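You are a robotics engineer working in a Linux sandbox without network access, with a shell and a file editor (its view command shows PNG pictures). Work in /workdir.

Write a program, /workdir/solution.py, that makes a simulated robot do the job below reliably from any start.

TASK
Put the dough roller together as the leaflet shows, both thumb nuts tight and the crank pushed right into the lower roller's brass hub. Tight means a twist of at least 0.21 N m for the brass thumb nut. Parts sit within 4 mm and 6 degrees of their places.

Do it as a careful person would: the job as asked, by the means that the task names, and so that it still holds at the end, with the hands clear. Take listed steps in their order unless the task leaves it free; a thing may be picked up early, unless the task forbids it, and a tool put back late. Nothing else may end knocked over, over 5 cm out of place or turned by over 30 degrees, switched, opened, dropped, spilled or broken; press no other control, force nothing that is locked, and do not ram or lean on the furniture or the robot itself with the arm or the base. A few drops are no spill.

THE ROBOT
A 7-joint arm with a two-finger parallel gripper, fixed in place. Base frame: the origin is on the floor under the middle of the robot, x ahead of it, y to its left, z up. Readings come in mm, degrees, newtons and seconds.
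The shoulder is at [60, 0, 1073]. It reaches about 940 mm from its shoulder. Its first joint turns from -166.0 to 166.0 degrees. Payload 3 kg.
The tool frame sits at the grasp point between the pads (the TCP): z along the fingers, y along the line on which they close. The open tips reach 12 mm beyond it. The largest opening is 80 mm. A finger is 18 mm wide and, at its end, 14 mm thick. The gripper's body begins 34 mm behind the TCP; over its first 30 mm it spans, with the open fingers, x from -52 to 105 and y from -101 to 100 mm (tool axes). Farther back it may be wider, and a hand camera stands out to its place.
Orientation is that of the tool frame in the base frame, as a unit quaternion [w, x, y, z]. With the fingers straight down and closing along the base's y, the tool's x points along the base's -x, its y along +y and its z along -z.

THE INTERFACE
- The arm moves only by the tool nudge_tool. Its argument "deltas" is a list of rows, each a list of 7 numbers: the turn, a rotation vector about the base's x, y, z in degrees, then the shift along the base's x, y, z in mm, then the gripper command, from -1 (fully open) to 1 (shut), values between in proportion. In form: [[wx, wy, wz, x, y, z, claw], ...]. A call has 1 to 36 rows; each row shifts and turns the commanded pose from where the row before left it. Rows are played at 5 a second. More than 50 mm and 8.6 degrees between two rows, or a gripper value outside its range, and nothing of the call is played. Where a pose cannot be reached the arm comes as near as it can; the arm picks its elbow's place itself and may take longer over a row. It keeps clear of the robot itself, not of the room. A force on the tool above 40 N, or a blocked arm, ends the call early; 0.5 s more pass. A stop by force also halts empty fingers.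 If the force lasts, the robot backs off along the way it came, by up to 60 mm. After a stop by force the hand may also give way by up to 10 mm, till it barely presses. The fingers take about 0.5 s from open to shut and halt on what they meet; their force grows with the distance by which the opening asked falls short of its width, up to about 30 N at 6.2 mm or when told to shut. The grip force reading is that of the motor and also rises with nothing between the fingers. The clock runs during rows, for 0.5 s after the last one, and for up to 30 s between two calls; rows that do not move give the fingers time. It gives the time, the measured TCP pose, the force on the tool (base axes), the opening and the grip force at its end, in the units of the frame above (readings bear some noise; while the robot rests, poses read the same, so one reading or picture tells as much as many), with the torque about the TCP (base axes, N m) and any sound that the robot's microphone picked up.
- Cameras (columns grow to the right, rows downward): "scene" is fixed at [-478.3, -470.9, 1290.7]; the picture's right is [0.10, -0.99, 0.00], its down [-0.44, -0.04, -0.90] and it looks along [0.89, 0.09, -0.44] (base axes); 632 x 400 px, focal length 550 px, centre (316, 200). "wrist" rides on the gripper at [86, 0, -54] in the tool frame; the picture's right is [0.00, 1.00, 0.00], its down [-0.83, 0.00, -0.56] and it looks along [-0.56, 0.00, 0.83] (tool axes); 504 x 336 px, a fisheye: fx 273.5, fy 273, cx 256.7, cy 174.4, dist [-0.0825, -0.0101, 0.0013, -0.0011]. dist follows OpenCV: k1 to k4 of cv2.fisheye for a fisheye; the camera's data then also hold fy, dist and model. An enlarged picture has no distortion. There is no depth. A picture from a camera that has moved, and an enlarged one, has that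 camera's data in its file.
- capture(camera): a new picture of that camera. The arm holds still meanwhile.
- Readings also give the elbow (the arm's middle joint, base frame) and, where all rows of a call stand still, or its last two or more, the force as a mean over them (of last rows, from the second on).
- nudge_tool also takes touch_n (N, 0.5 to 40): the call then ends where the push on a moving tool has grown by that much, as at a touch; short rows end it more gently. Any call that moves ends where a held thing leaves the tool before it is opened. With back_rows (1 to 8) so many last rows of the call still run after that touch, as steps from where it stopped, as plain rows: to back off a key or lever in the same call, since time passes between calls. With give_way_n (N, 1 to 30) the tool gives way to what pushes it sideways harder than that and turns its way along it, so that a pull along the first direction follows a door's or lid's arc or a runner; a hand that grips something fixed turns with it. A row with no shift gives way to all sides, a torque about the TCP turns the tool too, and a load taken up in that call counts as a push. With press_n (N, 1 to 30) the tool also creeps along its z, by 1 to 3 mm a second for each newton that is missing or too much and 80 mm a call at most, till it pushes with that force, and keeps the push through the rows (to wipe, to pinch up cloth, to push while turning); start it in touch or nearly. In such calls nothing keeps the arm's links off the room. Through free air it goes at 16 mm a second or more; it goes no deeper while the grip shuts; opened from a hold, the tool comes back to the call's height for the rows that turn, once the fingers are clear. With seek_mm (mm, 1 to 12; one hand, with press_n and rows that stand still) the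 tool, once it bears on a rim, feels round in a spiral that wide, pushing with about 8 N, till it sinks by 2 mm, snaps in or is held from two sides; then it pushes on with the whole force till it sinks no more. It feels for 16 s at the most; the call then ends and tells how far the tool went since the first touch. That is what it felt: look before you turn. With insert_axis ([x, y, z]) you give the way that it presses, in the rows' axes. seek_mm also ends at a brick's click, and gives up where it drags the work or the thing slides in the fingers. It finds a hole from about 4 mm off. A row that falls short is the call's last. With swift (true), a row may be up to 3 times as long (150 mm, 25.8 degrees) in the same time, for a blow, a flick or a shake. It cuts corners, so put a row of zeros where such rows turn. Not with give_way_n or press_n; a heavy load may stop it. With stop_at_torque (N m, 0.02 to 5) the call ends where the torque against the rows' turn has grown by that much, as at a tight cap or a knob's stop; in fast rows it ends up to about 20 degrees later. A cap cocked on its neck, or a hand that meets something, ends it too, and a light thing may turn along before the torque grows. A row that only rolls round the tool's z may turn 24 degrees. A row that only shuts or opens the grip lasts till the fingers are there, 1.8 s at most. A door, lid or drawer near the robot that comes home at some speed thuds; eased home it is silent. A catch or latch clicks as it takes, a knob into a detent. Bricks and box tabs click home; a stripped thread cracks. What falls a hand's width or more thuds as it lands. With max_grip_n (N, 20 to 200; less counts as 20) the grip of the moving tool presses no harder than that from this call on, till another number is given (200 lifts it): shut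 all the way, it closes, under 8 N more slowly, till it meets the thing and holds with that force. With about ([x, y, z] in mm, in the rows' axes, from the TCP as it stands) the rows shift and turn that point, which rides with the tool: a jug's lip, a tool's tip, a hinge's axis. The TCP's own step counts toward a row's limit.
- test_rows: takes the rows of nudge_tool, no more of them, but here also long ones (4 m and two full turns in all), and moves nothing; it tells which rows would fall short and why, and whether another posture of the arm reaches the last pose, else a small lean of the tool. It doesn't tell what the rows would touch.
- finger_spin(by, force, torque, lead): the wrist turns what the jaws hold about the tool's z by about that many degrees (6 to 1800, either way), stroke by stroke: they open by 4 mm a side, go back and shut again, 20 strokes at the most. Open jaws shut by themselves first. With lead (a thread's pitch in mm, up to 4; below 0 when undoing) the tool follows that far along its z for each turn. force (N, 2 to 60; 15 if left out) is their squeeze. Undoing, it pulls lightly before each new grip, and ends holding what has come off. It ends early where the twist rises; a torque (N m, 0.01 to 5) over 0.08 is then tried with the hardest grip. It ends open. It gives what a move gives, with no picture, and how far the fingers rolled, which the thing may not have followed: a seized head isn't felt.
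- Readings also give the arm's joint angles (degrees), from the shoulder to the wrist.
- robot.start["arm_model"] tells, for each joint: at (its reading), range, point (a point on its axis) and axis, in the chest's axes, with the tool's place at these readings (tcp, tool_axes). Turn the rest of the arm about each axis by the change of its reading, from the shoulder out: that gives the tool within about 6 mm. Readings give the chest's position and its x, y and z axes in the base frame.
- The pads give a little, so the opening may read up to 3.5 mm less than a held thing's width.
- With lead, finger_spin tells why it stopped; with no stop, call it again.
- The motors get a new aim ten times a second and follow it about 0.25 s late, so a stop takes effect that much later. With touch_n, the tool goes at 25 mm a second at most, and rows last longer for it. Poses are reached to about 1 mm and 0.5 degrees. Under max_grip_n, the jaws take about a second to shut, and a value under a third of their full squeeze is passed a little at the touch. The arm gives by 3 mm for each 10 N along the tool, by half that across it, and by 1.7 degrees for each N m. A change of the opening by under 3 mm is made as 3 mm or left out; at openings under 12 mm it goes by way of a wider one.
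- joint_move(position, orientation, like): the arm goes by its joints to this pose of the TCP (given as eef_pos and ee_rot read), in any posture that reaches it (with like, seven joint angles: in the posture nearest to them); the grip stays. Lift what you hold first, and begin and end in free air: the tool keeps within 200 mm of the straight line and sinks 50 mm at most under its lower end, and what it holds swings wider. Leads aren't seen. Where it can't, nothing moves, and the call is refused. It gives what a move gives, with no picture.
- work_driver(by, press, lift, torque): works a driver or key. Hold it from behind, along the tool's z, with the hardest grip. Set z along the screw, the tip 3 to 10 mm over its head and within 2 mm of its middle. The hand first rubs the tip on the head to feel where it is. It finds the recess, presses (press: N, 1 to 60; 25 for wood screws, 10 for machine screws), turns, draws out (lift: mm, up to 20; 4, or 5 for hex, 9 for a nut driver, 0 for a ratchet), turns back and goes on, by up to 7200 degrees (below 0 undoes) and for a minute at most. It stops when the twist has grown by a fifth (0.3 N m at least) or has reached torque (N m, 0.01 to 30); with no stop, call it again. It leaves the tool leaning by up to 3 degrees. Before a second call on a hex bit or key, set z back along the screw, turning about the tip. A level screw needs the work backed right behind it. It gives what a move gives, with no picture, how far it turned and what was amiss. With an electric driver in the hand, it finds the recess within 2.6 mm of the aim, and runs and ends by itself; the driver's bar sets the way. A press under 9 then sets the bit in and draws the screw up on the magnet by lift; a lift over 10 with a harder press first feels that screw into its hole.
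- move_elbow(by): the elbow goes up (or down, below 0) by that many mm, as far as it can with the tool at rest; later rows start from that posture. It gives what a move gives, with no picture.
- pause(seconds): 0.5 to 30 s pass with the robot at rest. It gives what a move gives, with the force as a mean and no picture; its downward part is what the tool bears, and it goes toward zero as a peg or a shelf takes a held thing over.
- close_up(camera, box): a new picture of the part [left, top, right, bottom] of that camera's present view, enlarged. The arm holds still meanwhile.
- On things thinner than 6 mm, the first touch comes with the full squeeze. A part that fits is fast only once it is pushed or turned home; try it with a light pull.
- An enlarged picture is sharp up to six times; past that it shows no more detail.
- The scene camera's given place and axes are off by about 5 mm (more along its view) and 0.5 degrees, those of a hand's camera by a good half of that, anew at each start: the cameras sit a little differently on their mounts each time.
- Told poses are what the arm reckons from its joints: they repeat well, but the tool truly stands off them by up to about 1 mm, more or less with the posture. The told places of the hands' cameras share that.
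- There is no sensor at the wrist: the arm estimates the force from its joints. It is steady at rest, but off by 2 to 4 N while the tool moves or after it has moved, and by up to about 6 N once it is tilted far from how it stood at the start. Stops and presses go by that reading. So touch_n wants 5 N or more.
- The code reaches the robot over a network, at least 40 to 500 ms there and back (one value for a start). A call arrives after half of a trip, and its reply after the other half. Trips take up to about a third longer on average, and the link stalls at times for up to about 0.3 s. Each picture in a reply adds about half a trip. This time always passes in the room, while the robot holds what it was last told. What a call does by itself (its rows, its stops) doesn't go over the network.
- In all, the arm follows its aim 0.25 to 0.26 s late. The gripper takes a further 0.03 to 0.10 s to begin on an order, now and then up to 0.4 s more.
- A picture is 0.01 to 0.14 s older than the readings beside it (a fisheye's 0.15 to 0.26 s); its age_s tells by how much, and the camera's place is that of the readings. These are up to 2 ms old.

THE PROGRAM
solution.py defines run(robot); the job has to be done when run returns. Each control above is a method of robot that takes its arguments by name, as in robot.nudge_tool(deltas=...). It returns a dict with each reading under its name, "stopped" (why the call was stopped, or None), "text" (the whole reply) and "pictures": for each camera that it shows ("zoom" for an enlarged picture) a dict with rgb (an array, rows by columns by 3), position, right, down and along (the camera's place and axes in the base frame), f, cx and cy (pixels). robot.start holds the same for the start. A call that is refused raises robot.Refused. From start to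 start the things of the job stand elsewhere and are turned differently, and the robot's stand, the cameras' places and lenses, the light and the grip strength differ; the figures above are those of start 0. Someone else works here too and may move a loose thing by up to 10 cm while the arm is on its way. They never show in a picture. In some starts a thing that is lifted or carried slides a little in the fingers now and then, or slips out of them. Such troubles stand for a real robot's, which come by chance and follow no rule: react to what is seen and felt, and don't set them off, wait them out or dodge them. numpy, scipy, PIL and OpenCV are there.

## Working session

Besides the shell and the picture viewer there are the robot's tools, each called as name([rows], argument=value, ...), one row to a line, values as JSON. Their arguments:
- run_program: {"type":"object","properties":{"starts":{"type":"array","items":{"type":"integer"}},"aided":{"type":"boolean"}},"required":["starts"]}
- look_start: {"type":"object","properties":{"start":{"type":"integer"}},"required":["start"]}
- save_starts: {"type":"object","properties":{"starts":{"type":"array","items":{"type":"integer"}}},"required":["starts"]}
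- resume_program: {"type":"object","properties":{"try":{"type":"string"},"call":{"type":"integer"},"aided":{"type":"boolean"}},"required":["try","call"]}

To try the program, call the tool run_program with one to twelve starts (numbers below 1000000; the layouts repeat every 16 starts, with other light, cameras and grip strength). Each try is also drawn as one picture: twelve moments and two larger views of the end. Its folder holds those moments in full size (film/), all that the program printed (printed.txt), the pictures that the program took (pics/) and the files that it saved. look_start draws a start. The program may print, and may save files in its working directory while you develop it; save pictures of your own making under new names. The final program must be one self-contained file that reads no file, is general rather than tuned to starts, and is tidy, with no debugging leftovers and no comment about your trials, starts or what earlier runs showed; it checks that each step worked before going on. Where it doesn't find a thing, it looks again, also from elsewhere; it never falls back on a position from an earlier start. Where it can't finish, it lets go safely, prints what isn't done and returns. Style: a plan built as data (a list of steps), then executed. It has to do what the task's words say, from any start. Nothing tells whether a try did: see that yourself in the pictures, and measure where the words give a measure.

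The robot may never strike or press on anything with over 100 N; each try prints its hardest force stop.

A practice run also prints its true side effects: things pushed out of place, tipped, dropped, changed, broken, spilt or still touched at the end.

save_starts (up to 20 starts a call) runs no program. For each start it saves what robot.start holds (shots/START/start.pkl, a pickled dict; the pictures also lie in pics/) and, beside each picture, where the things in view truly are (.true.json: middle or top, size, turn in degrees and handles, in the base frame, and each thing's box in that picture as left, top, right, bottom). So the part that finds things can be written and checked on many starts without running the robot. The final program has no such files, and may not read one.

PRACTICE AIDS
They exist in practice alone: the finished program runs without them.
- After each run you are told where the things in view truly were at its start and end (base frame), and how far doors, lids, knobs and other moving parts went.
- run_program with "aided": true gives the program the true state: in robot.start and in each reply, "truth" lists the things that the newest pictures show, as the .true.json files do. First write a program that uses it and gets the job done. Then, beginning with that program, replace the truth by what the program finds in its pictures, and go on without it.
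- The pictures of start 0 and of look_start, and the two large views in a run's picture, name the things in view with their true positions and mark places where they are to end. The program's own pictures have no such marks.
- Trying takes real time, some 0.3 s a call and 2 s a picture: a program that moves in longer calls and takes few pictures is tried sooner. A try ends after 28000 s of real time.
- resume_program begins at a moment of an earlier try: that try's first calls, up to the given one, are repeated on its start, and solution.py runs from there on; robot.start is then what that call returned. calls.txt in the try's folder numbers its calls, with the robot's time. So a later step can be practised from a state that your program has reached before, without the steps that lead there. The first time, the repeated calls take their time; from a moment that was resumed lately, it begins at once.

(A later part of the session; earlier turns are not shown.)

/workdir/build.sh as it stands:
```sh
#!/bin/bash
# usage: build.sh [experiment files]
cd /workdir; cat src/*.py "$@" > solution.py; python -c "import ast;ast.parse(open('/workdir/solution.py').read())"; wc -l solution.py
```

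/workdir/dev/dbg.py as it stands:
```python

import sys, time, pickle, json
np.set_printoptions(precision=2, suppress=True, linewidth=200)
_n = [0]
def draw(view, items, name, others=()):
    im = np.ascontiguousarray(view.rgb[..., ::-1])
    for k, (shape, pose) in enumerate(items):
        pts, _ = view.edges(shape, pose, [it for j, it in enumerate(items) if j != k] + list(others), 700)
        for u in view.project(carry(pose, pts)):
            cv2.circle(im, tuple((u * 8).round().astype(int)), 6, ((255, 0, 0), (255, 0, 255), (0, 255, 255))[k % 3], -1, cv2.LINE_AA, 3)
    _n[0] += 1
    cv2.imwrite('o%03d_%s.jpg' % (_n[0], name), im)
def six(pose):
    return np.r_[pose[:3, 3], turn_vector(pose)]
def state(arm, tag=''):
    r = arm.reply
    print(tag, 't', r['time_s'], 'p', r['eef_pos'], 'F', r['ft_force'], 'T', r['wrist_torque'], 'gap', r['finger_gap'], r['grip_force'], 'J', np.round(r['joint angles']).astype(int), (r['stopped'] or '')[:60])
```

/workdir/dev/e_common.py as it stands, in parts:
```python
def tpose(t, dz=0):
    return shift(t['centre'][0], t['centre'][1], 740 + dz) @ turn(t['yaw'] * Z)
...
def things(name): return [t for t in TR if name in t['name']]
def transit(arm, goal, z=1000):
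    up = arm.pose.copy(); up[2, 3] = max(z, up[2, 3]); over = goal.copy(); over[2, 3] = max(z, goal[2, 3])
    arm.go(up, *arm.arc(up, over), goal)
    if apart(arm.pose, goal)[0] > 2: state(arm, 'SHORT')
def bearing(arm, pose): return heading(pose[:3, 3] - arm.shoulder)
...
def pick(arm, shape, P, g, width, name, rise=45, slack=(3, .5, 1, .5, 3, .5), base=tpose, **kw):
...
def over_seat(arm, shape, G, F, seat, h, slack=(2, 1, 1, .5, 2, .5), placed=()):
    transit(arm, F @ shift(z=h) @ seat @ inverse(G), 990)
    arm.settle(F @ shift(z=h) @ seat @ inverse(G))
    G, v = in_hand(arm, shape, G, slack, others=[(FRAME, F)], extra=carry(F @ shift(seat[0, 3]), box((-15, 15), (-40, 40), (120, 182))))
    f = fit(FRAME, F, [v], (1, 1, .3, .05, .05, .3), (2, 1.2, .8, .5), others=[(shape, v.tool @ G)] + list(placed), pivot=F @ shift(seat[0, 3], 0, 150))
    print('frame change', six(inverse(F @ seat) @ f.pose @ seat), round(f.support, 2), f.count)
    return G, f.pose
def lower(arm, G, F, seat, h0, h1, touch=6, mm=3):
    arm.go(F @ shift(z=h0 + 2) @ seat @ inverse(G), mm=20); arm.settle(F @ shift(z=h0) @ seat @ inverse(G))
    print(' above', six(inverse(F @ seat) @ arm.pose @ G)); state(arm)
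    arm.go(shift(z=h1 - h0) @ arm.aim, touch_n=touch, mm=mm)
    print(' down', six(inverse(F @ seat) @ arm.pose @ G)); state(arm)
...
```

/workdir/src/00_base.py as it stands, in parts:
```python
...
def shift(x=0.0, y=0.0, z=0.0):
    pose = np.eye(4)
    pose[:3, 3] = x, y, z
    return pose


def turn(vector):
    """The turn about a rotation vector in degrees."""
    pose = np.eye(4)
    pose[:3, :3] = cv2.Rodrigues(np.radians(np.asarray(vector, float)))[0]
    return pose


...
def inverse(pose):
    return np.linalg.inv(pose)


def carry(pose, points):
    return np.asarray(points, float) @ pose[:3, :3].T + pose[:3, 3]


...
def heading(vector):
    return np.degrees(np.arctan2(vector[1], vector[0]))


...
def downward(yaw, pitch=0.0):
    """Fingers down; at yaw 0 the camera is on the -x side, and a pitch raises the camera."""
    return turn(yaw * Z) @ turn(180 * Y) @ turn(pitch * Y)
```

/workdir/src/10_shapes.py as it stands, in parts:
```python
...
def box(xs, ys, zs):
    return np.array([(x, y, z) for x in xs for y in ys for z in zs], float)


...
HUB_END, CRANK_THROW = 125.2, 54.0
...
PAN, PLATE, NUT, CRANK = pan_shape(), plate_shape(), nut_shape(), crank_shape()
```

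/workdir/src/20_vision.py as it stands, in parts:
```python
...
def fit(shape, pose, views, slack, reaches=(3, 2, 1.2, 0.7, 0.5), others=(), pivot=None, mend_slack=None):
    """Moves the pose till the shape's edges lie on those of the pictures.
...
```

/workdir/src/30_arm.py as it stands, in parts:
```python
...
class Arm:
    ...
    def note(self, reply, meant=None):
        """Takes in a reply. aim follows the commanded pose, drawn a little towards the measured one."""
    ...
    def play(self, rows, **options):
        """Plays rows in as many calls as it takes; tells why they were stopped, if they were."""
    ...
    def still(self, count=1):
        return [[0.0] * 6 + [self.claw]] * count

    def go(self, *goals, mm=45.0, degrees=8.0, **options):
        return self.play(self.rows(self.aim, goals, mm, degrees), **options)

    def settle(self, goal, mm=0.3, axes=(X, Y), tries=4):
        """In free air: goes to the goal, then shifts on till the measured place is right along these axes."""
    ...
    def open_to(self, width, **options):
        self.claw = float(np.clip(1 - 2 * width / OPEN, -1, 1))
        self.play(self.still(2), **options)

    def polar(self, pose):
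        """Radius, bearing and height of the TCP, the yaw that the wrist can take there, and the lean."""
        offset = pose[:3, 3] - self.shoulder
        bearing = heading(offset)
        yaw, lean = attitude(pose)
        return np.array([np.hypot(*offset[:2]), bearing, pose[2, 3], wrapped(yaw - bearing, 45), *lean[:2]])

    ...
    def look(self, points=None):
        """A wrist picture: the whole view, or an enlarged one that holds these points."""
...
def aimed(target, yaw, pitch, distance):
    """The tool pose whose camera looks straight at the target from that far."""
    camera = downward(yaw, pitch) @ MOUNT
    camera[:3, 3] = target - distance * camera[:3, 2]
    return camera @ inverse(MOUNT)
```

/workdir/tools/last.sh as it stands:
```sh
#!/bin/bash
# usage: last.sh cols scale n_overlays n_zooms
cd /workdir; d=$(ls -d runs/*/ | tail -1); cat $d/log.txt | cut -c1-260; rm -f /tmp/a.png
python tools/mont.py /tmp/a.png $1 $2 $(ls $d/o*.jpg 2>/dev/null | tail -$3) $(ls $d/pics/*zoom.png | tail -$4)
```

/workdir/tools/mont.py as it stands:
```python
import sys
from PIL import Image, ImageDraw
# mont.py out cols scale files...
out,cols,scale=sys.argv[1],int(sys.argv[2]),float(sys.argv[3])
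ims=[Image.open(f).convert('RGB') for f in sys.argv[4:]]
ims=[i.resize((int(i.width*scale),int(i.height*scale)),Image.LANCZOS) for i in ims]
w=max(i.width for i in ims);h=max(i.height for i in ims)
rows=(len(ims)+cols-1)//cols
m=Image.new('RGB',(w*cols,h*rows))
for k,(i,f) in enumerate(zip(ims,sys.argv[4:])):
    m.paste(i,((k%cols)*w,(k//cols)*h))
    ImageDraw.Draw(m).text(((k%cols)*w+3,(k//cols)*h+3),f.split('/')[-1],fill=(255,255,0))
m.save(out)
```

```bash
cd /workdir; tools/last.sh 7 0.5 40 1 | grep -v "^up\|^open\|^shut"
```

```text
frame [403.13 381.54 739.46  -0.1   -0.03 -30.48] 0.82413185 3000 mend [-1.7   1.29  4.31 -0.03  0.03  0.11]
pan [629.06 247.68 740.14   0.03  -0.01 -11.04] 0.84 330
at pan t 32.2 p [618.9, 194.5, 757.4] F [0.8, -0.2, 1.9] T [0.02, 0.12, 0.11] gap 20.0 0.1 J [ 38  40 -17 115  23  29  15] 
lifted t 36.3 p [619.2, 195.0, 787.6] F [-0.8, 0.6, -2.2] T [-0.12, -0.07, -0.18] gap 2.5 35.5 J [ 39  36 -19 116  21  32  16] 
hand change [-1.52  0.21  2.55 -0.29 -0.2  -0.14] 0.84 367
hand change [ 0.1  -0.24 -0.12  0.64  0.43  0.07] 0.82 363
frame change [-0.5  -0.18  0.01 -0.01  0.01  0.03] 0.93 489
 above [ 0.67 -0.07 14.33 -0.21  0.13 -0.2 ]
 t 52.7 p [375.1, 335.3, 796.0] F [0.8, 0.9, 1.6] T [-0.27, 0.34, -0.07] gap 2.5 36.2 J [ 60  19 -11 144  11  18  69] 
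 down [ 0.84 -0.3   4.66 -0.07  0.04 -0.06]
 t 54.5 p [375.2, 334.9, 786.2] F [0.2, 0.6, 0.9] T [-0.03, -0.17, 0.16] gap 2.5 36.1 J [ 59  21 -10 143  12  16  68] stopped in row 5: the force on the tool changed by as much a
block [ 58.76 413.76 740.05  -0.02  -0.03 142.9 ] 0.85 500
at block t 67.9 p [59.0, 414.1, 782.2] F [-0.2, -0.8, 2.4] T [0.03, 0.18, 0.07] gap 39.5 0.2 J [ 94  18  -9 153 -38   3  70] 
lifted t 72.2 p [59.3, 414.1, 811.8] F [0.3, -0.3, -0.9] T [0.15, 0.02, -0.14] gap 24.8 35.9 J [ 89  12  -3 155 -32   8  65] 
hand change [-0.48 -0.3   0.15  0.06  0.06 -0.1 ] 0.87 500
hand change [-0.16 -0.07  0.15 -0.03  0.24 -0.01] 0.89 500
frame change [-0.23 -0.31 -0.02  0.    0.01  0.08] 0.85 314
 above [  0.27  -0.32 108.63  -0.13   0.12  -0.07]
 t 85.2 p [476.1, 339.2, 940.4] F [0.3, 0.3, 1.0] T [-0.07, 0.02, -0.07] gap 24.8 36.3 J [ 68   7 -29 135  12  32 -29] 
 down [ 0.15 -0.94 41.63 -0.24 -0.07 -0.05]
 t 90.9 p [476.6, 339.4, 873.4] F [-1.3, 0.0, 1.8] T [-0.06, -0.05, 0.0] gap 24.8 36.3 J [ 64  16 -23 135  23  24 -38] stopped in row 25: the force on the tool changed by as much 
block [154.4  305.87 739.92   0.03   0.03  19.2 ] 0.94 500
at block t 103.3 p [154.1, 306.2, 781.7] F [0.3, 0.1, 1.0] T [-0.05, 0.08, 0.17] gap 39.8 0.0 J [ 82  10  -9 164 -14  13 -23] 
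lifted t 107.3 p [154.5, 305.9, 811.2] F [-1.5, 0.3, 0.1] T [-0.14, -0.27, -0.17] gap 24.8 35.5 J [ 81   2  -9 165 -13  19 -24] 
hand change [-1.31  0.05  0.13 -0.04  0.44  0.02] 0.79 477
hand change [ 0.16 -0.09 -0.07 -0.04 -0.02 -0.1 ] 0.85 469
frame change [ 0.14  0.19 -0.02  0.    0.02  0.17] 0.82 337
 above [ -0.12   0.33 107.94  -0.17  -0.25   0.02]
 t 118.5 p [329.4, 425.0, 939.3] F [-0.2, -0.1, 1.3] T [0.05, -0.05, 0.08] gap 24.8 36.2 J [ 71   7 -14 130   2  52  -3] 
 down [ 0.18  0.67 33.54  0.16  0.09  0.  ]
 t 124.9 p [329.9, 424.7, 864.9] F [-2.3, -0.6, 2.7] T [0.14, -0.17, 0.1] gap 24.8 36.1 J [ 74  16 -16 131   6  41  -6] stopped in row 28: the force on the tool changed by as much 
drive [221.18 590.98 767.42   0.     0.   -56.45] 0.9 384
at drive t 140.6 p [220.9, 590.2, 770.9] F [1.5, -0.3, 0.8] T [-0.06, 0.08, 0.21] gap 56.8 0.0 J [ 81  42  -5 102 -10  47 -38] 
lifted t 144.9 p [220.7, 589.4, 800.4] F [-1.1, -0.2, -4.6] T [0.07, -0.17, -0.11] gap 44.5 35.6 J [ 81  38  -4 104 -11  49 -38] 
hand change [-0.61  0.2   0.21 -0.02  0.06 -0.01] 0.82 179
hand change [-0.02  0.12 -0.15  0.02 -0.24 -0.06] 0.89 184
frame change [ 0.2   0.78  0.03  0.01 -0.01 -0.02] 0.71 295
 above [-0.4   0.24 13.95 -0.01  0.27  0.02]
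 t 157.0 p [404.0, 381.1, 845.0] F [0.0, -1.3, -2.6] T [0.11, -0.04, 0.17] gap 44.5 36.2 J [ 66  18 -16 136 -22  27 -78] 
 down [ 0.3   0.44  1.65 -0.01  0.27  0.02]
 t 159.1 p [404.7, 380.9, 832.7] F [-0.9, -1.2, -0.8] T [-0.04, 0.03, 0.19] gap 44.5 36.2 J [ 66  19 -16 135 -23  25 -78] stopped in row 6: the force on the tool changed by as much a
block [252.41 302.04 739.93   0.02  -0.05 172.38] 0.94 500
at block t 171.3 p [252.2, 302.2, 782.2] F [-2.4, 0.8, 1.2] T [-0.18, -0.11, -0.04] gap 40.5 0.0 J [ 62  13   0 162  23   2 -43] 
lifted t 175.8 p [252.2, 301.7, 811.9] F [1.0, 0.1, 0.1] T [-0.03, -0.06, -0.1] gap 24.8 36.0 J [ 70   6  -9 164  14   8 -36] 
hand change [-1.32 -0.04  0.03 -0.12  0.15  0.06] 0.85 500
hand change [ 0.09 -0.06 -0.04 -0.01  0.09 -0.06] 0.91 500
frame change [-0.15 -0.36 -0.06  0.    0.    0.19] 0.61 320
 above [ 0.19  0.05 62.02  0.1   0.08  0.22]
 t 186.7 p [475.7, 338.5, 940.0] F [-0.3, -1.8, 1.0] T [0.05, -0.05, 0.02] gap 24.8 36.1 J [ 59   8 -20 131   5  39 -25] 
 down [ 0.13 -0.23  2.12  0.1   0.08  0.22]
 t 191.8 p [475.9, 338.6, 880.1] F [-0.2, -0.2, 2.6] T [0.03, -0.05, 0.0] gap 24.8 36.0 J [ 60  16 -20 132  12  31 -29] stopped in row 22: the force on the tool changed by as much 
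block [293.66 260.09 739.95   0.02   0.05  79.53] 0.9 500
at block t 205.3 p [293.7, 260.7, 781.6] F [-0.7, -1.7, 1.9] T [0.14, 0.06, 0.17] gap 39.8 0.1 J [  68   13  -14  163   12    3 -128] 
lifted t 209.4 p [293.7, 260.6, 811.6] F [2.4, -1.6, 0.4] T [0.08, 0.31, -0.12] gap 24.8 36.4 J [  78    6  -28  165    1    8 -120] 
hand change [-0.84 -0.79 -0.03 -0.28 -0.27 -0.01] 0.77 500
hand change [-0.21 -0.11 -0.12  0.01  0.64 -0.03] 0.88 492
frame change [ 0.05  0.14 -0.08 -0.01  0.02  0.15] 0.74 364
 above [ 0.02  0.08 61.84  0.08  0.14  0.2 ]
 t 218.1 p [329.4, 424.4, 939.4] F [0.0, -0.2, 2.3] T [0.11, 0.08, 0.06] gap 24.8 36.7 J [ 71   5 -14 134   1  44  -3] 
 down [-0.11  0.13  2.24  0.08  0.14  0.2 ]
 t 223.4 p [329.3, 424.4, 879.8] F [0.1, 0.2, 3.3] T [-0.08, 0.0, -0.01] gap 24.8 36.3 J [ 75  12 -17 135   6  36  -6] stopped in row 22: the force on the tool changed by as much 
plain [282.47 632.81 767.65  -0.02  -0.05 -56.46] 0.64 366
at plain t 238.7 p [282.5, 633.2, 770.0] F [-0.4, -0.4, 1.2] T [0.01, -0.04, -0.04] gap 56.8 0.0 J [ 76  47  -5  94   0  42 -51] 
lifted t 242.8 p [282.3, 633.1, 799.3] F [-0.6, 0.2, -3.8] T [0.12, -0.09, -0.17] gap 44.2 36.1 J [ 76  44  -5  95  -1  45 -51] 
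hand change [-0.33 -0.17  1.13  0.02  0.42 -0.05] 0.72 275
hand change [ 0.13  0.02 -0.17 -0.   -0.43  0.02] 0.74 275
frame change [-0.29  0.31 -0.03  0.   -0.    0.03] 0.67 220
 above [-0.07  0.08 14.03  0.19 -0.02  0.17]
 t 254.5 p [402.9, 381.8, 891.3] F [0.4, -1.0, -2.0] T [0.14, -0.05, 0.11] gap 44.2 36.3 J [ 60  11 -11 136  -5  33 -96] 
 down [ 0.63  0.28  1.73  0.19 -0.02  0.17]
 t 256.6 p [403.6, 381.6, 879.0] F [0.2, -0.4, -0.7] T [0.07, 0.17, -0.08] gap 44.2 36.0 J [ 63  12 -14 136  -4  31 -97] stopped in row 6: the force on the tool changed by as much a
pad [191.   405.13 739.73  -0.01  -0.01  71.57] 0.98 337
at pad t 271.5 p [191.2, 404.4, 760.5] F [0.0, 0.5, 2.9] T [-0.04, 0.02, 0.06] gap 40.2 0.2 J [ 74  22  -2 149   4   9 -93] 
lifted t 275.6 p [191.4, 404.2, 790.5] F [-0.2, 1.2, -0.2] T [-0.09, 0.04, -0.09] gap 24.2 36.0 J [ 75  17  -2 150   3  13 -92] 
hand change [-1.72  0.41  0.86 -0.09 -0.29  0.11] 0.96 250
hand change [-0.63  0.02  0.09  0.12  1.24  0.03] 0.94 248
frame change [ 0.09  0.91 -0.04  0.    0.01  0.11] 0.53 338
 above [-0.13  0.06 15.27 -0.2  -0.17  0.25]
 t 288.0 p [475.3, 337.5, 919.5] F [0.1, -0.4, 1.8] T [0.09, 0.01, 0.01] gap 24.2 35.7 J [ 55  11 -16 130   5  39 -25] 
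 down [ 0.1   0.45  7.07 -0.2  -0.17  0.25]
 t 290.0 p [475.7, 337.7, 911.3] F [-0.3, 0.3, 2.2] T [-0.03, 0.12, 0.01] gap 24.2 36.0 J [ 55  12 -16 130   6  38 -25] stopped in row 6: the force on the tool changed by as much a
pad [107.98 462.36 739.72  -0.01  -0.01  67.13] 0.97 337
at pad t 303.0 p [107.8, 462.1, 760.8] F [-0.3, -0.2, 2.1] T [0.03, 0.1, 0.08] gap 40.2 0.2 J [ 80  25   3 142  -6  13 -68] 
lifted t 307.1 p [107.8, 461.8, 790.8] F [0.8, -0.5, -0.9] T [0.17, 0.15, -0.26] gap 24.2 36.3 J [ 79  20   4 143  -6  17 -69] 
hand change [-1.66  0.17  0.96 -0.09 -0.39  0.14] 0.93 252
hand change [ 0.18 -0.04  0.11  0.01 -0.53 -0.06] 0.86 238
frame change [ 0.17  0.27 -0.03 -0.    0.01  0.15] 0.55 325
 above [ 0.22 -0.1  15.59  0.1  -0.11 -0.18]
 t 323.2 p [329.3, 423.9, 920.0] F [0.7, 1.0, 0.4] T [-0.08, 0.23, -0.03] gap 24.2 35.8 J [ 56   6   2 136  -1  39  -1] 
 down [ 0.14  0.55  6.59  0.14 -0.26 -0.18]
 t 325.1 p [329.5, 424.5, 911.0] F [-0.2, -0.3, 3.0] T [0.09, -0.14, 0.11] gap 24.2 36.1 J [ 55   7   2 136  -1  38  -1] stopped in row 5: the force on the tool changed by as much a
plate [527.5  151.92 739.26  -0.04   0.05 -44.9 ] 0.91 400
at plate t 340.2 p [527.7, 151.9, 759.3] F [-0.7, 0.6, 2.0] T [-0.14, -0.07, -0.02] gap 29.2 0.1 J [  30   28  -10  136   17   17 -130] 
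lifted t 344.4 p [527.5, 151.7, 788.6] F [0.1, -0.1, -3.0] T [-0.11, 0.09, -0.34] gap 13.8 36.0 J [  33   24  -13  137   14   20 -127] 
hand change [-0.48 -0.16  0.01 -0.07 -0.18  0.07] 0.89 331
hand change [ 0.04 -0.01  0.07 -0.06 -0.   -0.05] 0.91 333
frame change [ 0. -0.  0. -0. -0. -0.] 0.0 0
 above [ 0.3   0.16 25.11  0.01  0.21 -0.01]
 t 359.4 p [404.0, 381.1, 943.9] F [0.7, 0.1, -1.1] T [-0.11, 0.09, -0.04] gap 13.8 35.8 J [  48    4    0  134   -1   42 -101] 
 down [ 0.09  0.32  1.61  0.01  0.21 -0.01]
 t 362.1 p [403.9, 381.3, 920.4] F [0.0, 0.8, -1.0] T [-0.17, 0.05, 0.19] gap 13.8 35.9 J [  55    7   -7  134    1   39 -102] stopped in row 10: the force on the tool changed by as much 
```

View /tmp/a.png

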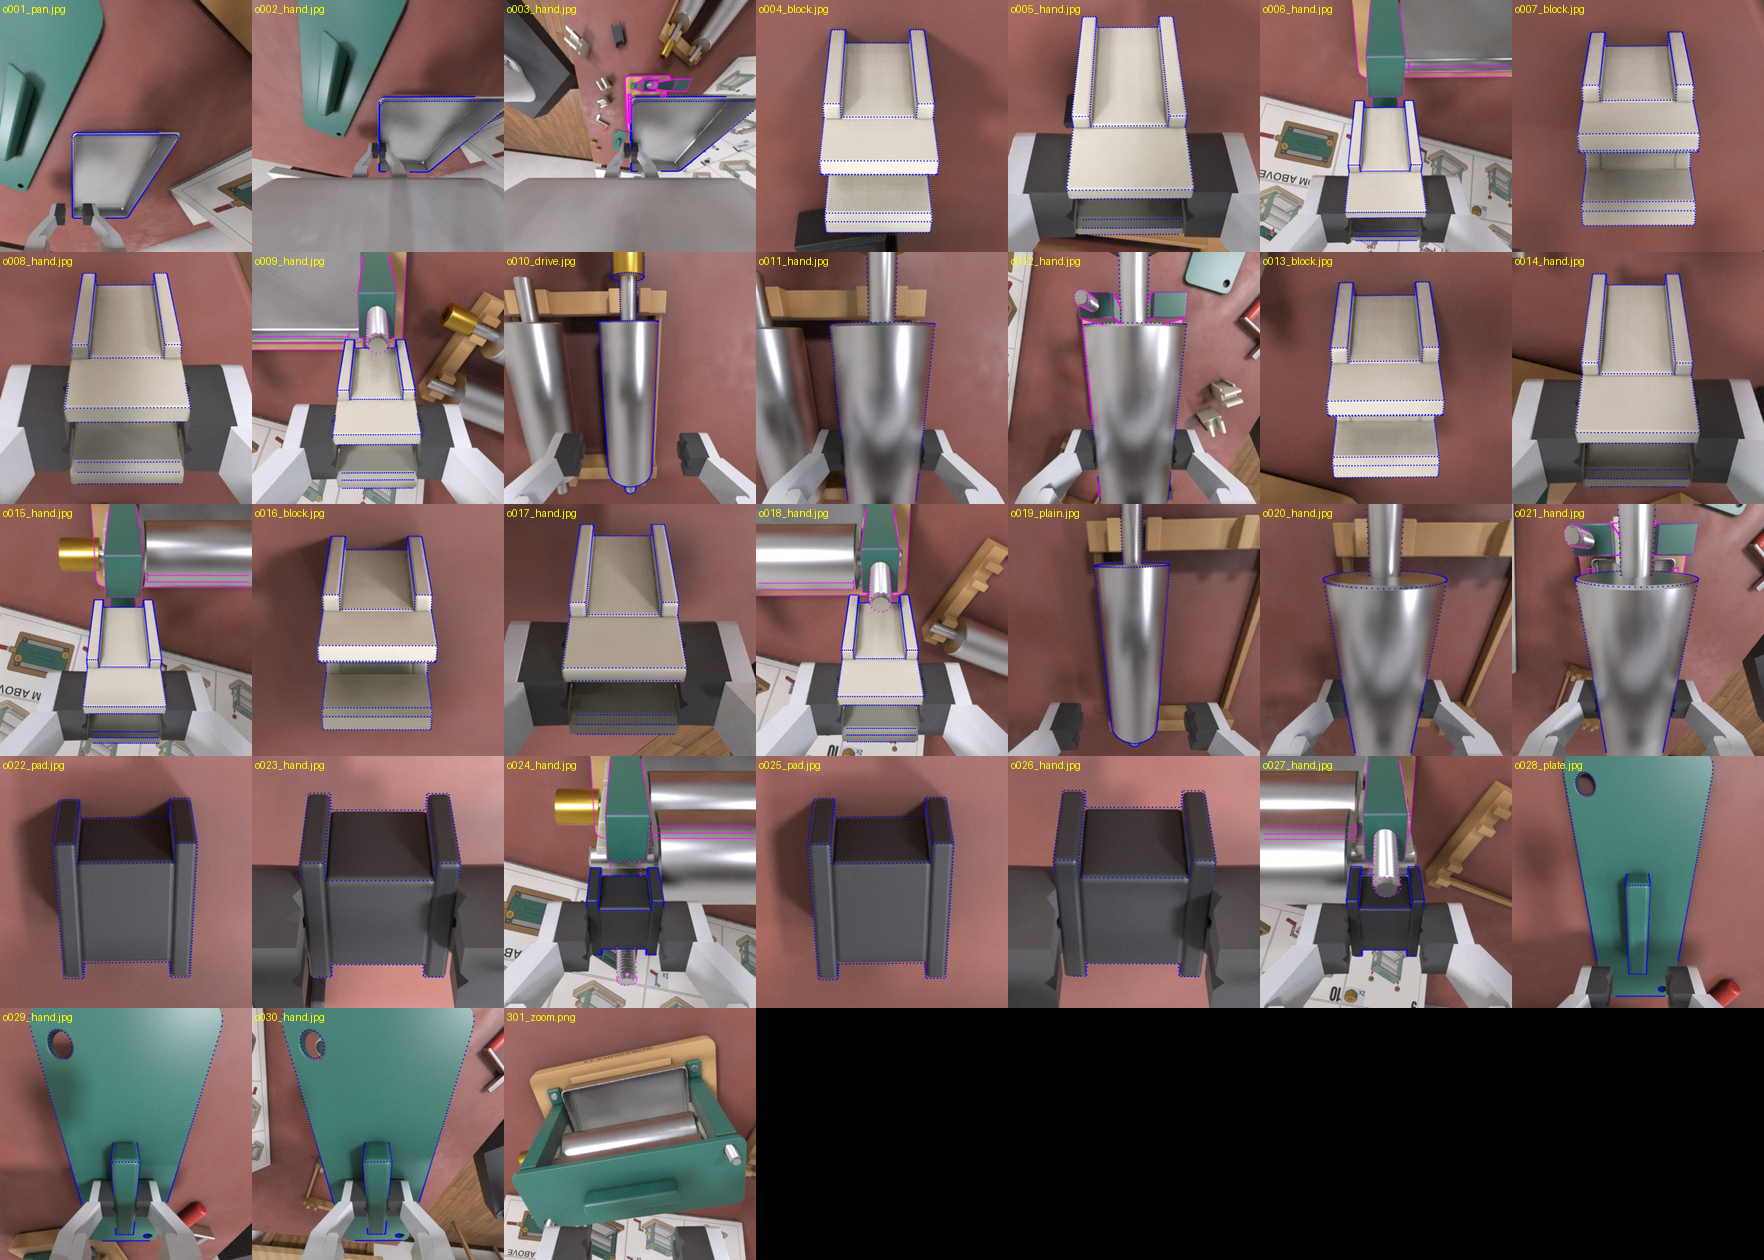

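```bash
cd /workdir; tail -2 runs/014_start1/calls.txt; cat >> dev/e_common.py <<'E'
def comfy(arm, P, gs):
    return min(gs, key=lambda g: abs(arm.polar(P @ g)[3] - 45))
def resume(robot):
    sys.stdout = open('log.txt', 'w', buffering=1)
    if 'wrist' not in robot.start.get('pictures', {}) or 'ee_rot' not in robot.start:
        r = robot.pause(seconds=0.5); r['pictures'] = robot.capture(camera='wrist')['pictures']; robot.start = r
    arm = Arm(robot); F, m = pickle.load(open('/workdir/runs/014_start1/cal.pkl', 'rb')); arm.mend[:] = m
    return arm, F
E
cat > dev/e3.py <<'E'

def run(robot):
    arm, F = resume(robot)
    P = tpose(things('nut')[0]); P = shift(*P[:3, 3]) @ turn(Z * bearing(arm, P))
    base = lambda t: shift(*tpose(t)[:3, 3]) @ turn(Z * bearing(arm, tpose(t)))
    G = pick(arm, NUT, P, shift(z=16) @ downward(0), 44, 'nut', base=base)
    seat = shift(85, 26, 167) @ turn(Z * (bearing(arm, F) - heading(F[:3, 0])))
    G, F2 = over_seat(arm, NUT, G, F, seat, 20)
    lower(arm, G, F, seat, 17.5, 5)
    def side():
        v = arm.look(carry(F @ seat, box((-22, 22), (-22, 22), (-5, 40))))
    side()
    arm.play(arm.still(5), press_n=8, seek_mm=3); state(arm, 'seek'); print(arm.reply['text'][:300]); print(six(inverse(F @ seat) @ arm.pose @ G))
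    side()
    for k in range(7):
        r = arm.note(robot.finger_spin(by=720, force=15, torque=0.3, lead=1.25)); state(arm, 'spin'); print(r['text'][:330].split('time_s')[0]); print({k: v for k, v in r.items() if k not in robot.start})
        print(six(inverse(F @ seat) @ arm.pose @ G))
        side()
E
./build.sh dev/dbg.py dev/e_common.py dev/e3.py
```

```text
262 368.9 s nudge_tool
263 369.1 s close_up
629 solution.py
```

resume_program(try="014_start1", call=262, aided=true)

```text
start 1: the program ran to its end; ended at 638 s after 43 calls; force stops 0; side effects: none; picture: runs/015_start1/film.png
truly, at the start (base frame, mm): dough roller frame middle [403.0, 382.0, 831.0], turned -31.0 degrees; steel flour pan middle [628.0, 249.0, 750.0], turned -11.0 degrees; cream bearing block middle [252.0, 303.0, 763.0], turned 172.0 degrees; cream bearing block middle [154.0, 306.0, 763.0], turned 19.0 degrees; cream bearing block middle [293.0, 260.0, 763.0], turned 80.0 degrees; cream bearing block middle [58.0, 414.0, 763.0], turned 143.0 degrees; black pressure pad middle [191.0, 405.0, 748.0], turned 71.0 degrees; black pressure pad middle [108.0, 462.0, 748.0], turned 67.0 degrees; drive roller middle [227.0, 581.0, 768.0], turned -57.0 degrees; plain roller middle [282.0, 633.0, 768.0], turned -57.0 degrees; green bridge plate middle [527.0, 152.0, 752.0], turned -45.0 degrees; crank with a red handle middle [364.0, 167.0, 748.0], turned -67.0 degrees; brass thumb nut middle [440.0, 14.0, 748.0], turned -27.0 degrees; brass thumb nut middle [507.0, -19.0, 748.0], turned 44.0 degrees; wooden roller cradle middle [250.0, 612.0, 755.0], turned -57.0 degrees; leaflet middle [611.0, 585.0, 873.0], turned -52.0 degrees
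truly, at the end (base frame, mm): dough roller frame middle [403.0, 382.0, 831.0], turned -31.0 degrees; steel flour pan middle [401.0, 382.0, 773.0], turned -31.0 degrees; cream bearing block middle [330.0, 426.0, 814.0], turned -31.0 degrees; cream bearing block middle [330.0, 425.0, 861.0], turned -31.0 degrees; black pressure pad middle [330.0, 426.0, 894.0], turned -31.0 degrees; drive roller middle [414.0, 375.0, 830.0], turned -31.0 degrees; plain roller middle [404.0, 382.0, 877.0], turned -31.0 degrees; green bridge plate middle [403.0, 384.0, 914.0], turned -31.0 degrees; crank with a red handle middle [364.0, 167.0, 748.0], turned -67.0 degrees; brass thumb nut middle [489.0, 361.0, 914.0], turned 105.0 degrees; brass thumb nut middle [507.0, -19.0, 748.0], turned 44.0 degrees; leaflet middle [611.0, 585.0, 873.0], turned -52.0 degrees; wooden roller cradle middle [251.0, 612.0, 755.0], turned -56.0 degrees
```

```bash
cd /workdir; tools/last.sh 6 0.55 3 9; tail -5 $(ls -d runs/*/ | tail -1)/printed.txt
```

```text
nut [439.77  13.77 739.78  -0.     0.01   2.18] 1.0 130
at nut t 383.1 p [440.3, 13.7, 755.7] F [-0.7, 0.5, 3.3] T [-0.13, 0.02, 0.17] gap 43.8 0.1 J [ 13  21  -5 155  25   4 -19] 
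shut t 384.5 p [440.3, 13.7, 755.5] F [-0.5, 0.7, 2.9] T [-0.1, -0.02, 0.02] gap 28.8 36.4 J [ 13  21  -5 155  25   4 -19] 
lifted t 387.2 p [439.4, 14.1, 784.8] F [-0.2, 1.2, -1.5] T [-0.1, -0.01, -0.11] gap 28.8 36.0 J [ 20  14 -13 158  20   9 -15] 
hand change [-0.77 -0.34  0.34 -0.01 -0.07 -0.  ] 0.97 106
hand change [-0.15  0.01  0.21 -0.02  0.31  0.  ] 0.99 107
frame change [ 0.67 -0.18 -0.02  0.01 -0.01  0.15] 0.27 500
 above [-0.01 -0.61 17.84 -0.09  0.24  0.25]
 t 398.9 p [489.6, 360.7, 940.6] F [1.6, 1.1, -0.1] T [-0.17, 0.13, -0.03] gap 29.0 35.8 J [ 47  12  -7 124   2  44 -10] 
 down [ 0.14  0.16  6.84 -0.14  0.14  0.25]
 t 400.9 p [489.1, 361.3, 929.6] F [0.1, -0.6, 1.0] T [-0.03, -0.04, 0.21] gap 28.5 36.5 J [ 47  13  -7 124   2  42 -10] stopped in row 5: the force on the tool changed by as much a
seek t 405.2 p [489.5, 361.8, 929.6] F [-0.6, -0.9, 2.3] T [0.08, -0.06, 0.15] gap 28.2 36.2 J [ 46  13  -6 124   2  42 -10] stopped in row 5: it sank and bears again, or is held from t
time_s: 405.2
eef_pos: [489.5, 361.8, 929.6]
ee_rot: [0.004, -0.411, 0.912, 0.001]
ft_force: [-0.6, -0.9, 2.3]
mean force: [-1.12, -0.06, 8.85]
wrist_torque: [0.08, -0.06, 0.15]
finger_gap: 28.2
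grip_force: 36.2
joint angles: [46.4, 13.0, -6.4, 124.4, 2.1, 42.2, -9.9]
elbow: [170.9, 102.9, 1362.0]
j
[ 0.84  0.24  6.84  0.02 -0.06  0.25]
spin t 455.4 p [489.0, 361.3, 926.8] F [-0.4, 0.7, 1.5] T [-0.16, 0.05, -0.19] gap 44.5 0.0 J [ 29  13  11 125  -4  41  -4] 

{'fingers rolled': 720.0, 'strokes': 6}
[ 0.29  0.14  4.05 -0.46 -0.6  -0.48]
spin t 506.2 p [489.1, 361.3, 924.1] F [-1.0, 0.6, 0.9] T [-0.07, -0.09, -0.18] gap 44.5 0.1 J [ 24  14  16 125  -7  41  -3] 

{'fingers rolled': 720.0, 'strokes': 6}
[ 0.38  0.05  1.35 -0.51 -0.7  -0.89]
spin t 558.2 p [489.2, 361.2, 921.5] F [1.4, 0.8, 0.3] T [-0.14, 0.28, 0.05] gap 44.5 0.1 J [ 22  14  18 125  -7  41  -1] 

{'fingers rolled': 720.0, 'strokes': 6}
[ 0.32 -0.07 -1.26 -0.41 -0.49 -1.71]
spin t 593.4 p [489.4, 361.2, 921.4] F [0.5, 0.0, 0.2] T [0.09, 0.06, -0.15] gap 44.2 0.1 J [ 24  14  17 125  -7  40  11] the twist at the wrist rose to the torque asked for

{'fingers rolled': 247.0, 'strokes': 5}
[  0.4   -0.38  -1.35  -0.65  -0.61 -13.83]
spin t 609.8 p [489.6, 361.2, 921.0] F [1.0, 0.0, 2.0] T [0.11, 0.12, -0.19] gap 45.8 0.1 J [ 23  14  17 125  -7  40   8] the twist at the wrist rose to the torque asked for

{'fingers rolled': 52.0, 'strokes': 2}
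[  0.63  -0.44  -1.75  -0.4   -0.85 -10.93]
spin t 625.0 p [490.1, 361.4, 921.5] F [0.9, 1.0, 1.8] T [0.12, 0.28, -0.13] gap 44.0 0.1 J [ 28  14  12 125  -5  40  46] the twist at the wrist rose to the torque asked for

{'fingers rolled': 36.0, 'strokes': 2}
[  0.83  -0.79  -1.26   0.04  -0.89 -50.79]
spin t 637.1 p [490.1, 361.0, 921.4] F [0.0, -0.4, 2.2] T [0.04, 0.02, -0.15] gap 43.8 0.0 J [ 29  14  12 125  -6  41  52] the twist at the wrist rose to the torque asked for

{'fingers rolled': 2.0, 'strokes': 2}
[  0.39  -1.19  -1.35  -0.54  -0.77 -55.27]
```

View /tmp/a.png

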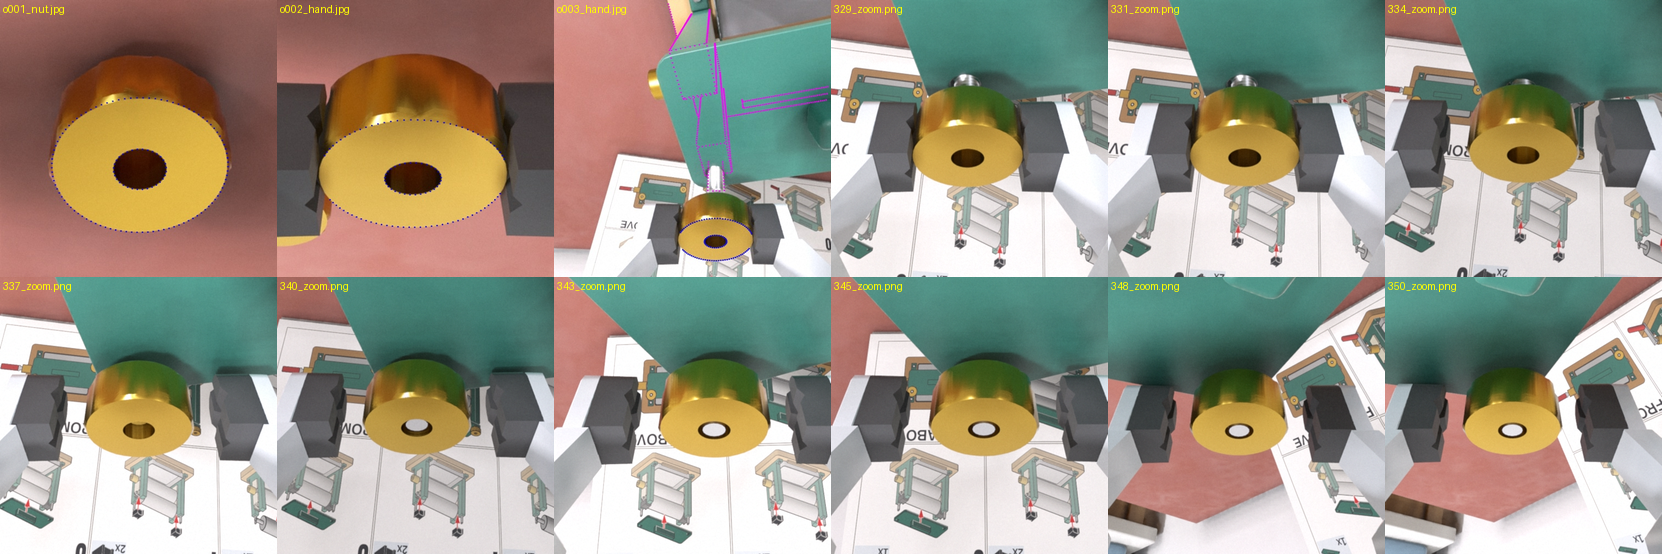

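```bash
cd /workdir; cat > dev/e3.py <<'E'

def run(robot):
    arm, F = resume(robot)
    base = lambda t: shift(*tpose(t)[:3, 3]) @ turn(Z * bearing(arm, tpose(t)))
    seats = [shift(85 * s, 26 * s, 166.6) @ turn(Z * (bearing(arm, F) - heading(F[:3, 0]))) for s in (1, -1)]
    def tr(name):
        for t in robot.capture(camera='wrist')['truth']:
            if name in t['name'] and t['centre'][2] > 800: print('   ', {k: v for k, v in t.items() if k not in ('box', 'size', 'name')})
    def spin(by, torque):
        t = time.time(); r = arm.note(robot.finger_spin(by=by, force=15, torque=torque, lead=1.25))
        print('spin', by, torque, r['fingers rolled'], r['strokes'], r['stopped'], r['wrist_torque'], 'real', round(time.time() - t), [l for l in r['text'].split('\n') if 'sound' in l or 'hear' in l])
    def height(k):
        N = F @ seats[k]; transit(arm, N @ shift(z=50) @ downward(0), 960)
        v = arm.look(carry(N, box((-22, 22), (-22, 22), (0, 30))))
        f = fit(NUT, N @ shift(z=1), [v], (.4, .4, 3, .5, .5, 0)); print('height', six(inverse(N) @ f.pose), f.support); draw(v, [(NUT, f.pose)], 'h')
        return f.pose
    def again(k, torque):
        N = height(k); arm.settle(N @ shift(z=22) @ downward(0)); arm.go(N @ shift(z=15.5) @ downward(0)); spin(720, torque); tr('nut'); tr('plate')
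    for k in (0, 1):
        G = pick(arm, NUT, base(things('nut')[k]), shift(z=16) @ downward(0), 44, 'nut', base=base)
        G, F2 = over_seat(arm, NUT, G, F, seats[k], 20)
        lower(arm, G, F, seats[k], 17.5, 3)
        h = (inverse(F @ seats[k]) @ arm.pose @ G)[2, 3]
        spin(min(1800, (h - .6) / 1.25 * 360), 0.08)
        height(k); tr('nut'); tr('plate')
    again(0, .1); again(1, .3); again(0, .3); again(1, .3)
    height(0); height(1)
    # the socket
    arm.open_to(80)
    H = F @ shift(HUB_END, 0, 89.5)
    for pitch, d in ((-10, 170), (-25, 200)):
        transit(arm, aimed(H[:3, 3], heading(F[:3, 0]) + 180, pitch, d)); state(arm)
        arm.look(carry(H, box((-20, 5), (-15, 15), (-15, 15))))
E
./build.sh dev/dbg.py dev/e_common.py dev/e3.py
```

```text
644 solution.py
```

resume_program(try="014_start1", call=262, aided=true)

```text
start 1: the program ran to its end; ended at 580 s after 109 calls; force stops 5, the hardest at 48 N; side effects: none; picture: runs/016_start1/film.png
truly, at the start (base frame, mm): dough roller frame middle [403.0, 382.0, 831.0], turned -31.0 degrees; steel flour pan middle [628.0, 249.0, 750.0], turned -11.0 degrees; cream bearing block middle [252.0, 303.0, 763.0], turned 172.0 degrees; cream bearing block middle [154.0, 306.0, 763.0], turned 19.0 degrees; cream bearing block middle [293.0, 260.0, 763.0], turned 80.0 degrees; cream bearing block middle [58.0, 414.0, 763.0], turned 143.0 degrees; black pressure pad middle [191.0, 405.0, 748.0], turned 71.0 degrees; black pressure pad middle [108.0, 462.0, 748.0], turned 67.0 degrees; drive roller middle [227.0, 581.0, 768.0], turned -57.0 degrees; plain roller middle [282.0, 633.0, 768.0], turned -57.0 degrees; green bridge plate middle [527.0, 152.0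, 752.0], turned -45.0 degrees; crank with a red handle middle [364.0, 167.0, 748.0], turned -67.0 degrees; brass thumb nut middle [440.0, 14.0, 748.0], turned -27.0 degrees; brass thumb nut middle [507.0, -19.0, 748.0], turned 44.0 degrees; wooden roller cradle middle [250.0, 612.0, 755.0], turned -57.0 degrees; leaflet middle [611.0, 585.0, 873.0], turned -52.0 degrees
truly, at the end (base frame, mm): dough roller frame middle [407.0, 377.0, 831.0], turned -32.0 degrees; steel flour pan middle [404.0, 377.0, 773.0], turned -32.0 degrees; cream bearing block middle [478.0, 332.0, 861.0], turned 148.0 degrees; cream bearing block middle [334.0, 423.0, 814.0], turned -32.0 degrees; cream bearing block middle [334.0, 422.0, 861.0], turned -32.0 degrees; cream bearing block middle [478.0, 331.0, 814.0], turned 148.0 degrees; black pressure pad middle [478.0, 332.0, 893.0], turned -32.0 degrees; black pressure pad middle [334.0, 423.0, 893.0], turned -32.0 degrees; drive roller middle [415.0, 371.0, 830.0], turned -32.0 degrees; plain roller middle [405.0, 377.0, 877.0], turned -32.0 degrees; green bridge plate middle [406.0, 378.0, 913.0], turned -32.0 degrees; crank with a red handle middle [364.0, 167.0, 748.0], turned -67.0 degrees; brass thumb nut middle [493.0, 353.0, 919.0], turned 85.0 degrees; brass thumb nut middle [274.0, 400.0, 755.0], turned 176.0 degrees; leaflet middle [611.0, 585.0, 873.0], turned -52.0 degrees
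```

```bash
cd /workdir; tools/last.sh 4 0.6 2 2 | grep -v "^shut\|^lifted\|^at\|^ t"; tail -5 $(ls -d runs/*/ | tail -1)/printed.txt
```

```text
nut [440.12  13.59 739.79  -0.     0.01   2.14] 1.0 130
hand change [-0.4   0.34  0.24 -0.04  0.05  0.  ] 0.97 108
hand change [-0.22 -0.02  0.22 -0.01  0.17 -0.  ] 0.98 108
frame change [ 0.58 -0.24 -0.01  0.02 -0.01  0.11] 0.26 500
 above [-0.12 -0.26 17.24  0.03  0.18  0.44]
 down [ 0.64 -0.02  7.34 -0.02  0.07  0.34]
spin 1800 0.08 1010.0 7 None [0.04, -0.06, 0.01] real 71 []
SHORT t 465.6 p [492.2, 356.8, 935.7] F [3.4, -3.8, -5.8] T [-0.23, 0.03, 0.02] gap 27.8 35.8 J [ 39  13   1 123  -1  45 102] stopped in row 3: the force on the tool passed its limit at 
height [-0.06  0.06 -0.37 -0.08 -0.04 -0.  ] 0.3020584
    {'centre': [492.0, 357.0, 919.0], 'yaw': 83.0, 'tilt': 0, 'foot_top_z': [910.0, 927.0]}
    {'centre': [406.0, 379.0, 913.0], 'yaw': -32.0, 'tilt': 0, 'foot_top_z': [901.0, 925.0]}
SHORT t 468.3 p [498.5, 338.4, 990.4] F [1.6, -0.1, 1.3] T [0.06, 0.2, 0.12] gap 0.0 27.7 J [ 37   6   0 123  -1  51  96] stopped in row 3: the held thing left the tool; the commande
nut [507.   -19.   740.     0.     0.    -2.42] 0.0 0
hand change [-0.75 -0.64  0.44 -0.01  0.01  0.  ] 0.98 110
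hand change [-0.18 -0.04  0.12  0.03  0.06 -0.  ] 0.99 108
frame change [ 0.21  0.69  0.   -0.01 -0.   -0.13] 0.21 467
 above [ 0.27  0.18 17.33  0.01 -0.25 -0.13]
 down [-0.02  0.63 15.62  0.05 -0.15 -0.13]
spin 1800 0.08 90.0 2 the grip shut on nothing [0.05, -0.1, 0.05] real 22 ['heard: thud']
height [-0.01  0.04  0.64 -0.03  0.01 -0.  ] 0.15437678
    {'centre': [493.0, 353.0, 919.0], 'yaw': 83.0, 'tilt': 0, 'foot_top_z': [910.0, 927.0]}
    {'centre': [406.0, 378.0, 913.0], 'yaw': -32.0, 'tilt': 0, 'foot_top_z': [901.0, 925.0]}
height [ 0.03 -0.02  2.59  0.02  0.01 -0.  ] 0.15544912
spin 720 0.1 0.0 0 the jaws are shut, and hold nothing [0.05, 0.16, -0.13] real 4 []
    {'centre': [493.0, 353.0, 919.0], 'yaw': 86.0, 'tilt': 0, 'foot_top_z': [910.0, 927.0]}
    {'centre': [406.0, 378.0, 913.0], 'yaw': -32.0, 'tilt': 0, 'foot_top_z': [901.0, 925.0]}
height [-0.   -0.01  0.76 -0.    0.01 -0.  ] 0.15130553
spin 720 0.3 0.0 0 the jaws are shut, and hold nothing [-0.03, 0.38, 0.06] real 3 []
    {'centre': [493.0, 353.0, 919.0], 'yaw': 86.0, 'tilt': 0, 'foot_top_z': [910.0, 927.0]}
    {'centre': [406.0, 378.0, 913.0], 'yaw': -32.0, 'tilt': 0, 'foot_top_z': [901.0, 925.0]}
height [ 0.03  0.15  2.56 -0.08  0.03 -0.  ] 0.18190643
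spin 720 0.3 0.0 0 the jaws are shut, and hold nothing [0.03, 0.01, -0.05] real 2 []
    {'centre': [493.0, 353.0, 919.0], 'yaw': 85.0, 'tilt': 0, 'foot_top_z': [910.0, 927.0]}
    {'centre': [406.0, 378.0, 913.0], 'yaw': -32.0, 'tilt': 0, 'foot_top_z': [901.0, 925.0]}
height [-0.01  0.01  0.56 -0.   -0.   -0.  ] 0.17236742
spin 720 0.3 0.0 0 the jaws are shut, and hold nothing [-0.12, 0.29, -0.05] real 3 []
    {'centre': [493.0, 353.0, 919.0], 'yaw': 85.0, 'tilt': 0, 'foot_top_z': [910.0, 927.0]}
    {'centre': [406.0, 378.0, 913.0], 'yaw': -32.0, 'tilt': 0, 'foot_top_z': [901.0, 925.0]}
height [ 0.02  0.05  2.74 -0.02  0.02 -0.  ] 0.17315646
height [-0.01  0.01  1.02 -0.03 -0.02 -0.  ] 0.14359578
```

View /tmp/a.png

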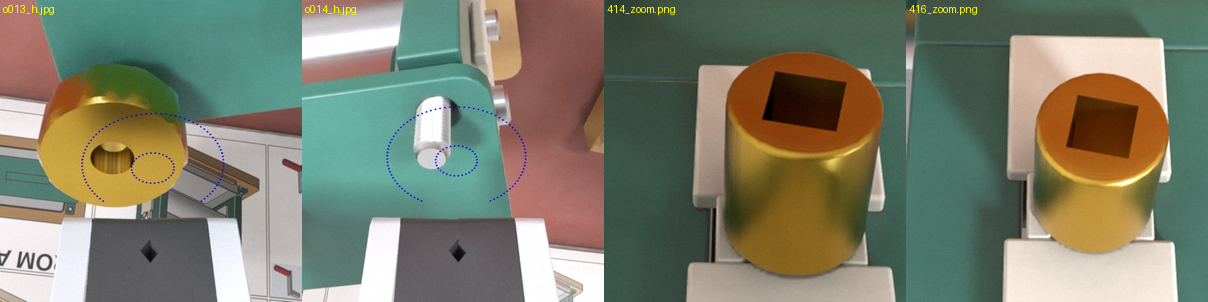

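```bash
cd /workdir; python - <<'E'
p='dev/e3.py'; s=open(p).read()
s=s.replace("""lead=1.25))
""","""lead=1.25)); arm.claw = 1 - 2 * 44 / 80
""",1)
s=s.replace("""        spin(min(1800, (h - .6) / 1.25 * 360), 0.08)
""","""        left = (h - .8) / 1.25 * 360
        while left > 20: left -= spin(min(left, 900), 0.08)
""")
s=s.replace("""or 'hear' in l])
""","""or 'hear' in l])
        return r['fingers rolled'] if not r['stopped'] else 9999
""")
s=s.replace("arm.go(N @ shift(z=15.5) @ downward(0)); spin","arm.go(N @ shift(z=15.5) @ downward(0), touch_n=8); spin")
open(p,'w').write(s)
E
./build.sh dev/dbg.py dev/e_common.py dev/e3.py
```

```text
646 solution.py
```

resume_program(try="014_start1", call=262, aided=true)

```text
start 1: the program ran to its end; ended at 880 s after 101 calls; force stops 0; side effects: none; picture: runs/017_start1/film.png
truly, at the start (base frame, mm): dough roller frame middle [403.0, 382.0, 831.0], turned -31.0 degrees; steel flour pan middle [628.0, 249.0, 750.0], turned -11.0 degrees; cream bearing block middle [252.0, 303.0, 763.0], turned 172.0 degrees; cream bearing block middle [154.0, 306.0, 763.0], turned 19.0 degrees; cream bearing block middle [293.0, 260.0, 763.0], turned 80.0 degrees; cream bearing block middle [58.0, 414.0, 763.0], turned 143.0 degrees; black pressure pad middle [191.0, 405.0, 748.0], turned 71.0 degrees; black pressure pad middle [108.0, 462.0, 748.0], turned 67.0 degrees; drive roller middle [227.0, 581.0, 768.0], turned -57.0 degrees; plain roller middle [282.0, 633.0, 768.0], turned -57.0 degrees; green bridge plate middle [527.0, 152.0, 752.0], turned -45.0 degrees; crank with a red handle middle [364.0, 167.0, 748.0], turned -67.0 degrees; brass thumb nut middle [440.0, 14.0, 748.0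], turned -27.0 degrees; brass thumb nut middle [507.0, -19.0, 748.0], turned 44.0 degrees; wooden roller cradle middle [250.0, 612.0, 755.0], turned -57.0 degrees; leaflet middle [611.0, 585.0, 873.0], turned -52.0 degrees
truly, at the end (base frame, mm): dough roller frame middle [402.0, 381.0, 831.0], turned -30.0 degrees; steel flour pan middle [401.0, 381.0, 773.0], turned -30.0 degrees; cream bearing block middle [476.0, 338.0, 861.0], turned 150.0 degrees; cream bearing block middle [329.0, 425.0, 814.0], turned -30.0 degrees; cream bearing block middle [329.0, 424.0, 861.0], turned -30.0 degrees; cream bearing block middle [476.0, 338.0, 814.0], turned 150.0 degrees; black pressure pad middle [476.0, 338.0, 892.0], turned -30.0 degrees; black pressure pad middle [329.0, 425.0, 893.0], turned -30.0 degrees; drive roller middle [414.0, 375.0, 830.0], turned -30.0 degrees; plain roller middle [404.0, 380.0, 877.0], turned -30.0 degrees; green bridge plate middle [403.0, 381.0, 913.0], turned -30.0 degrees; crank with a red handle middle [364.0, 167.0, 748.0], turned -67.0 degrees; brass thumb nut middle [489.0, 361.0, 915.0], turned -44.0 degrees; brass thumb nut middle [316.0, 402.0, 915.0], turned 71.0 degrees; leaflet middle [611.0, 585.0, 873.0], turned -52.0 degrees
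```

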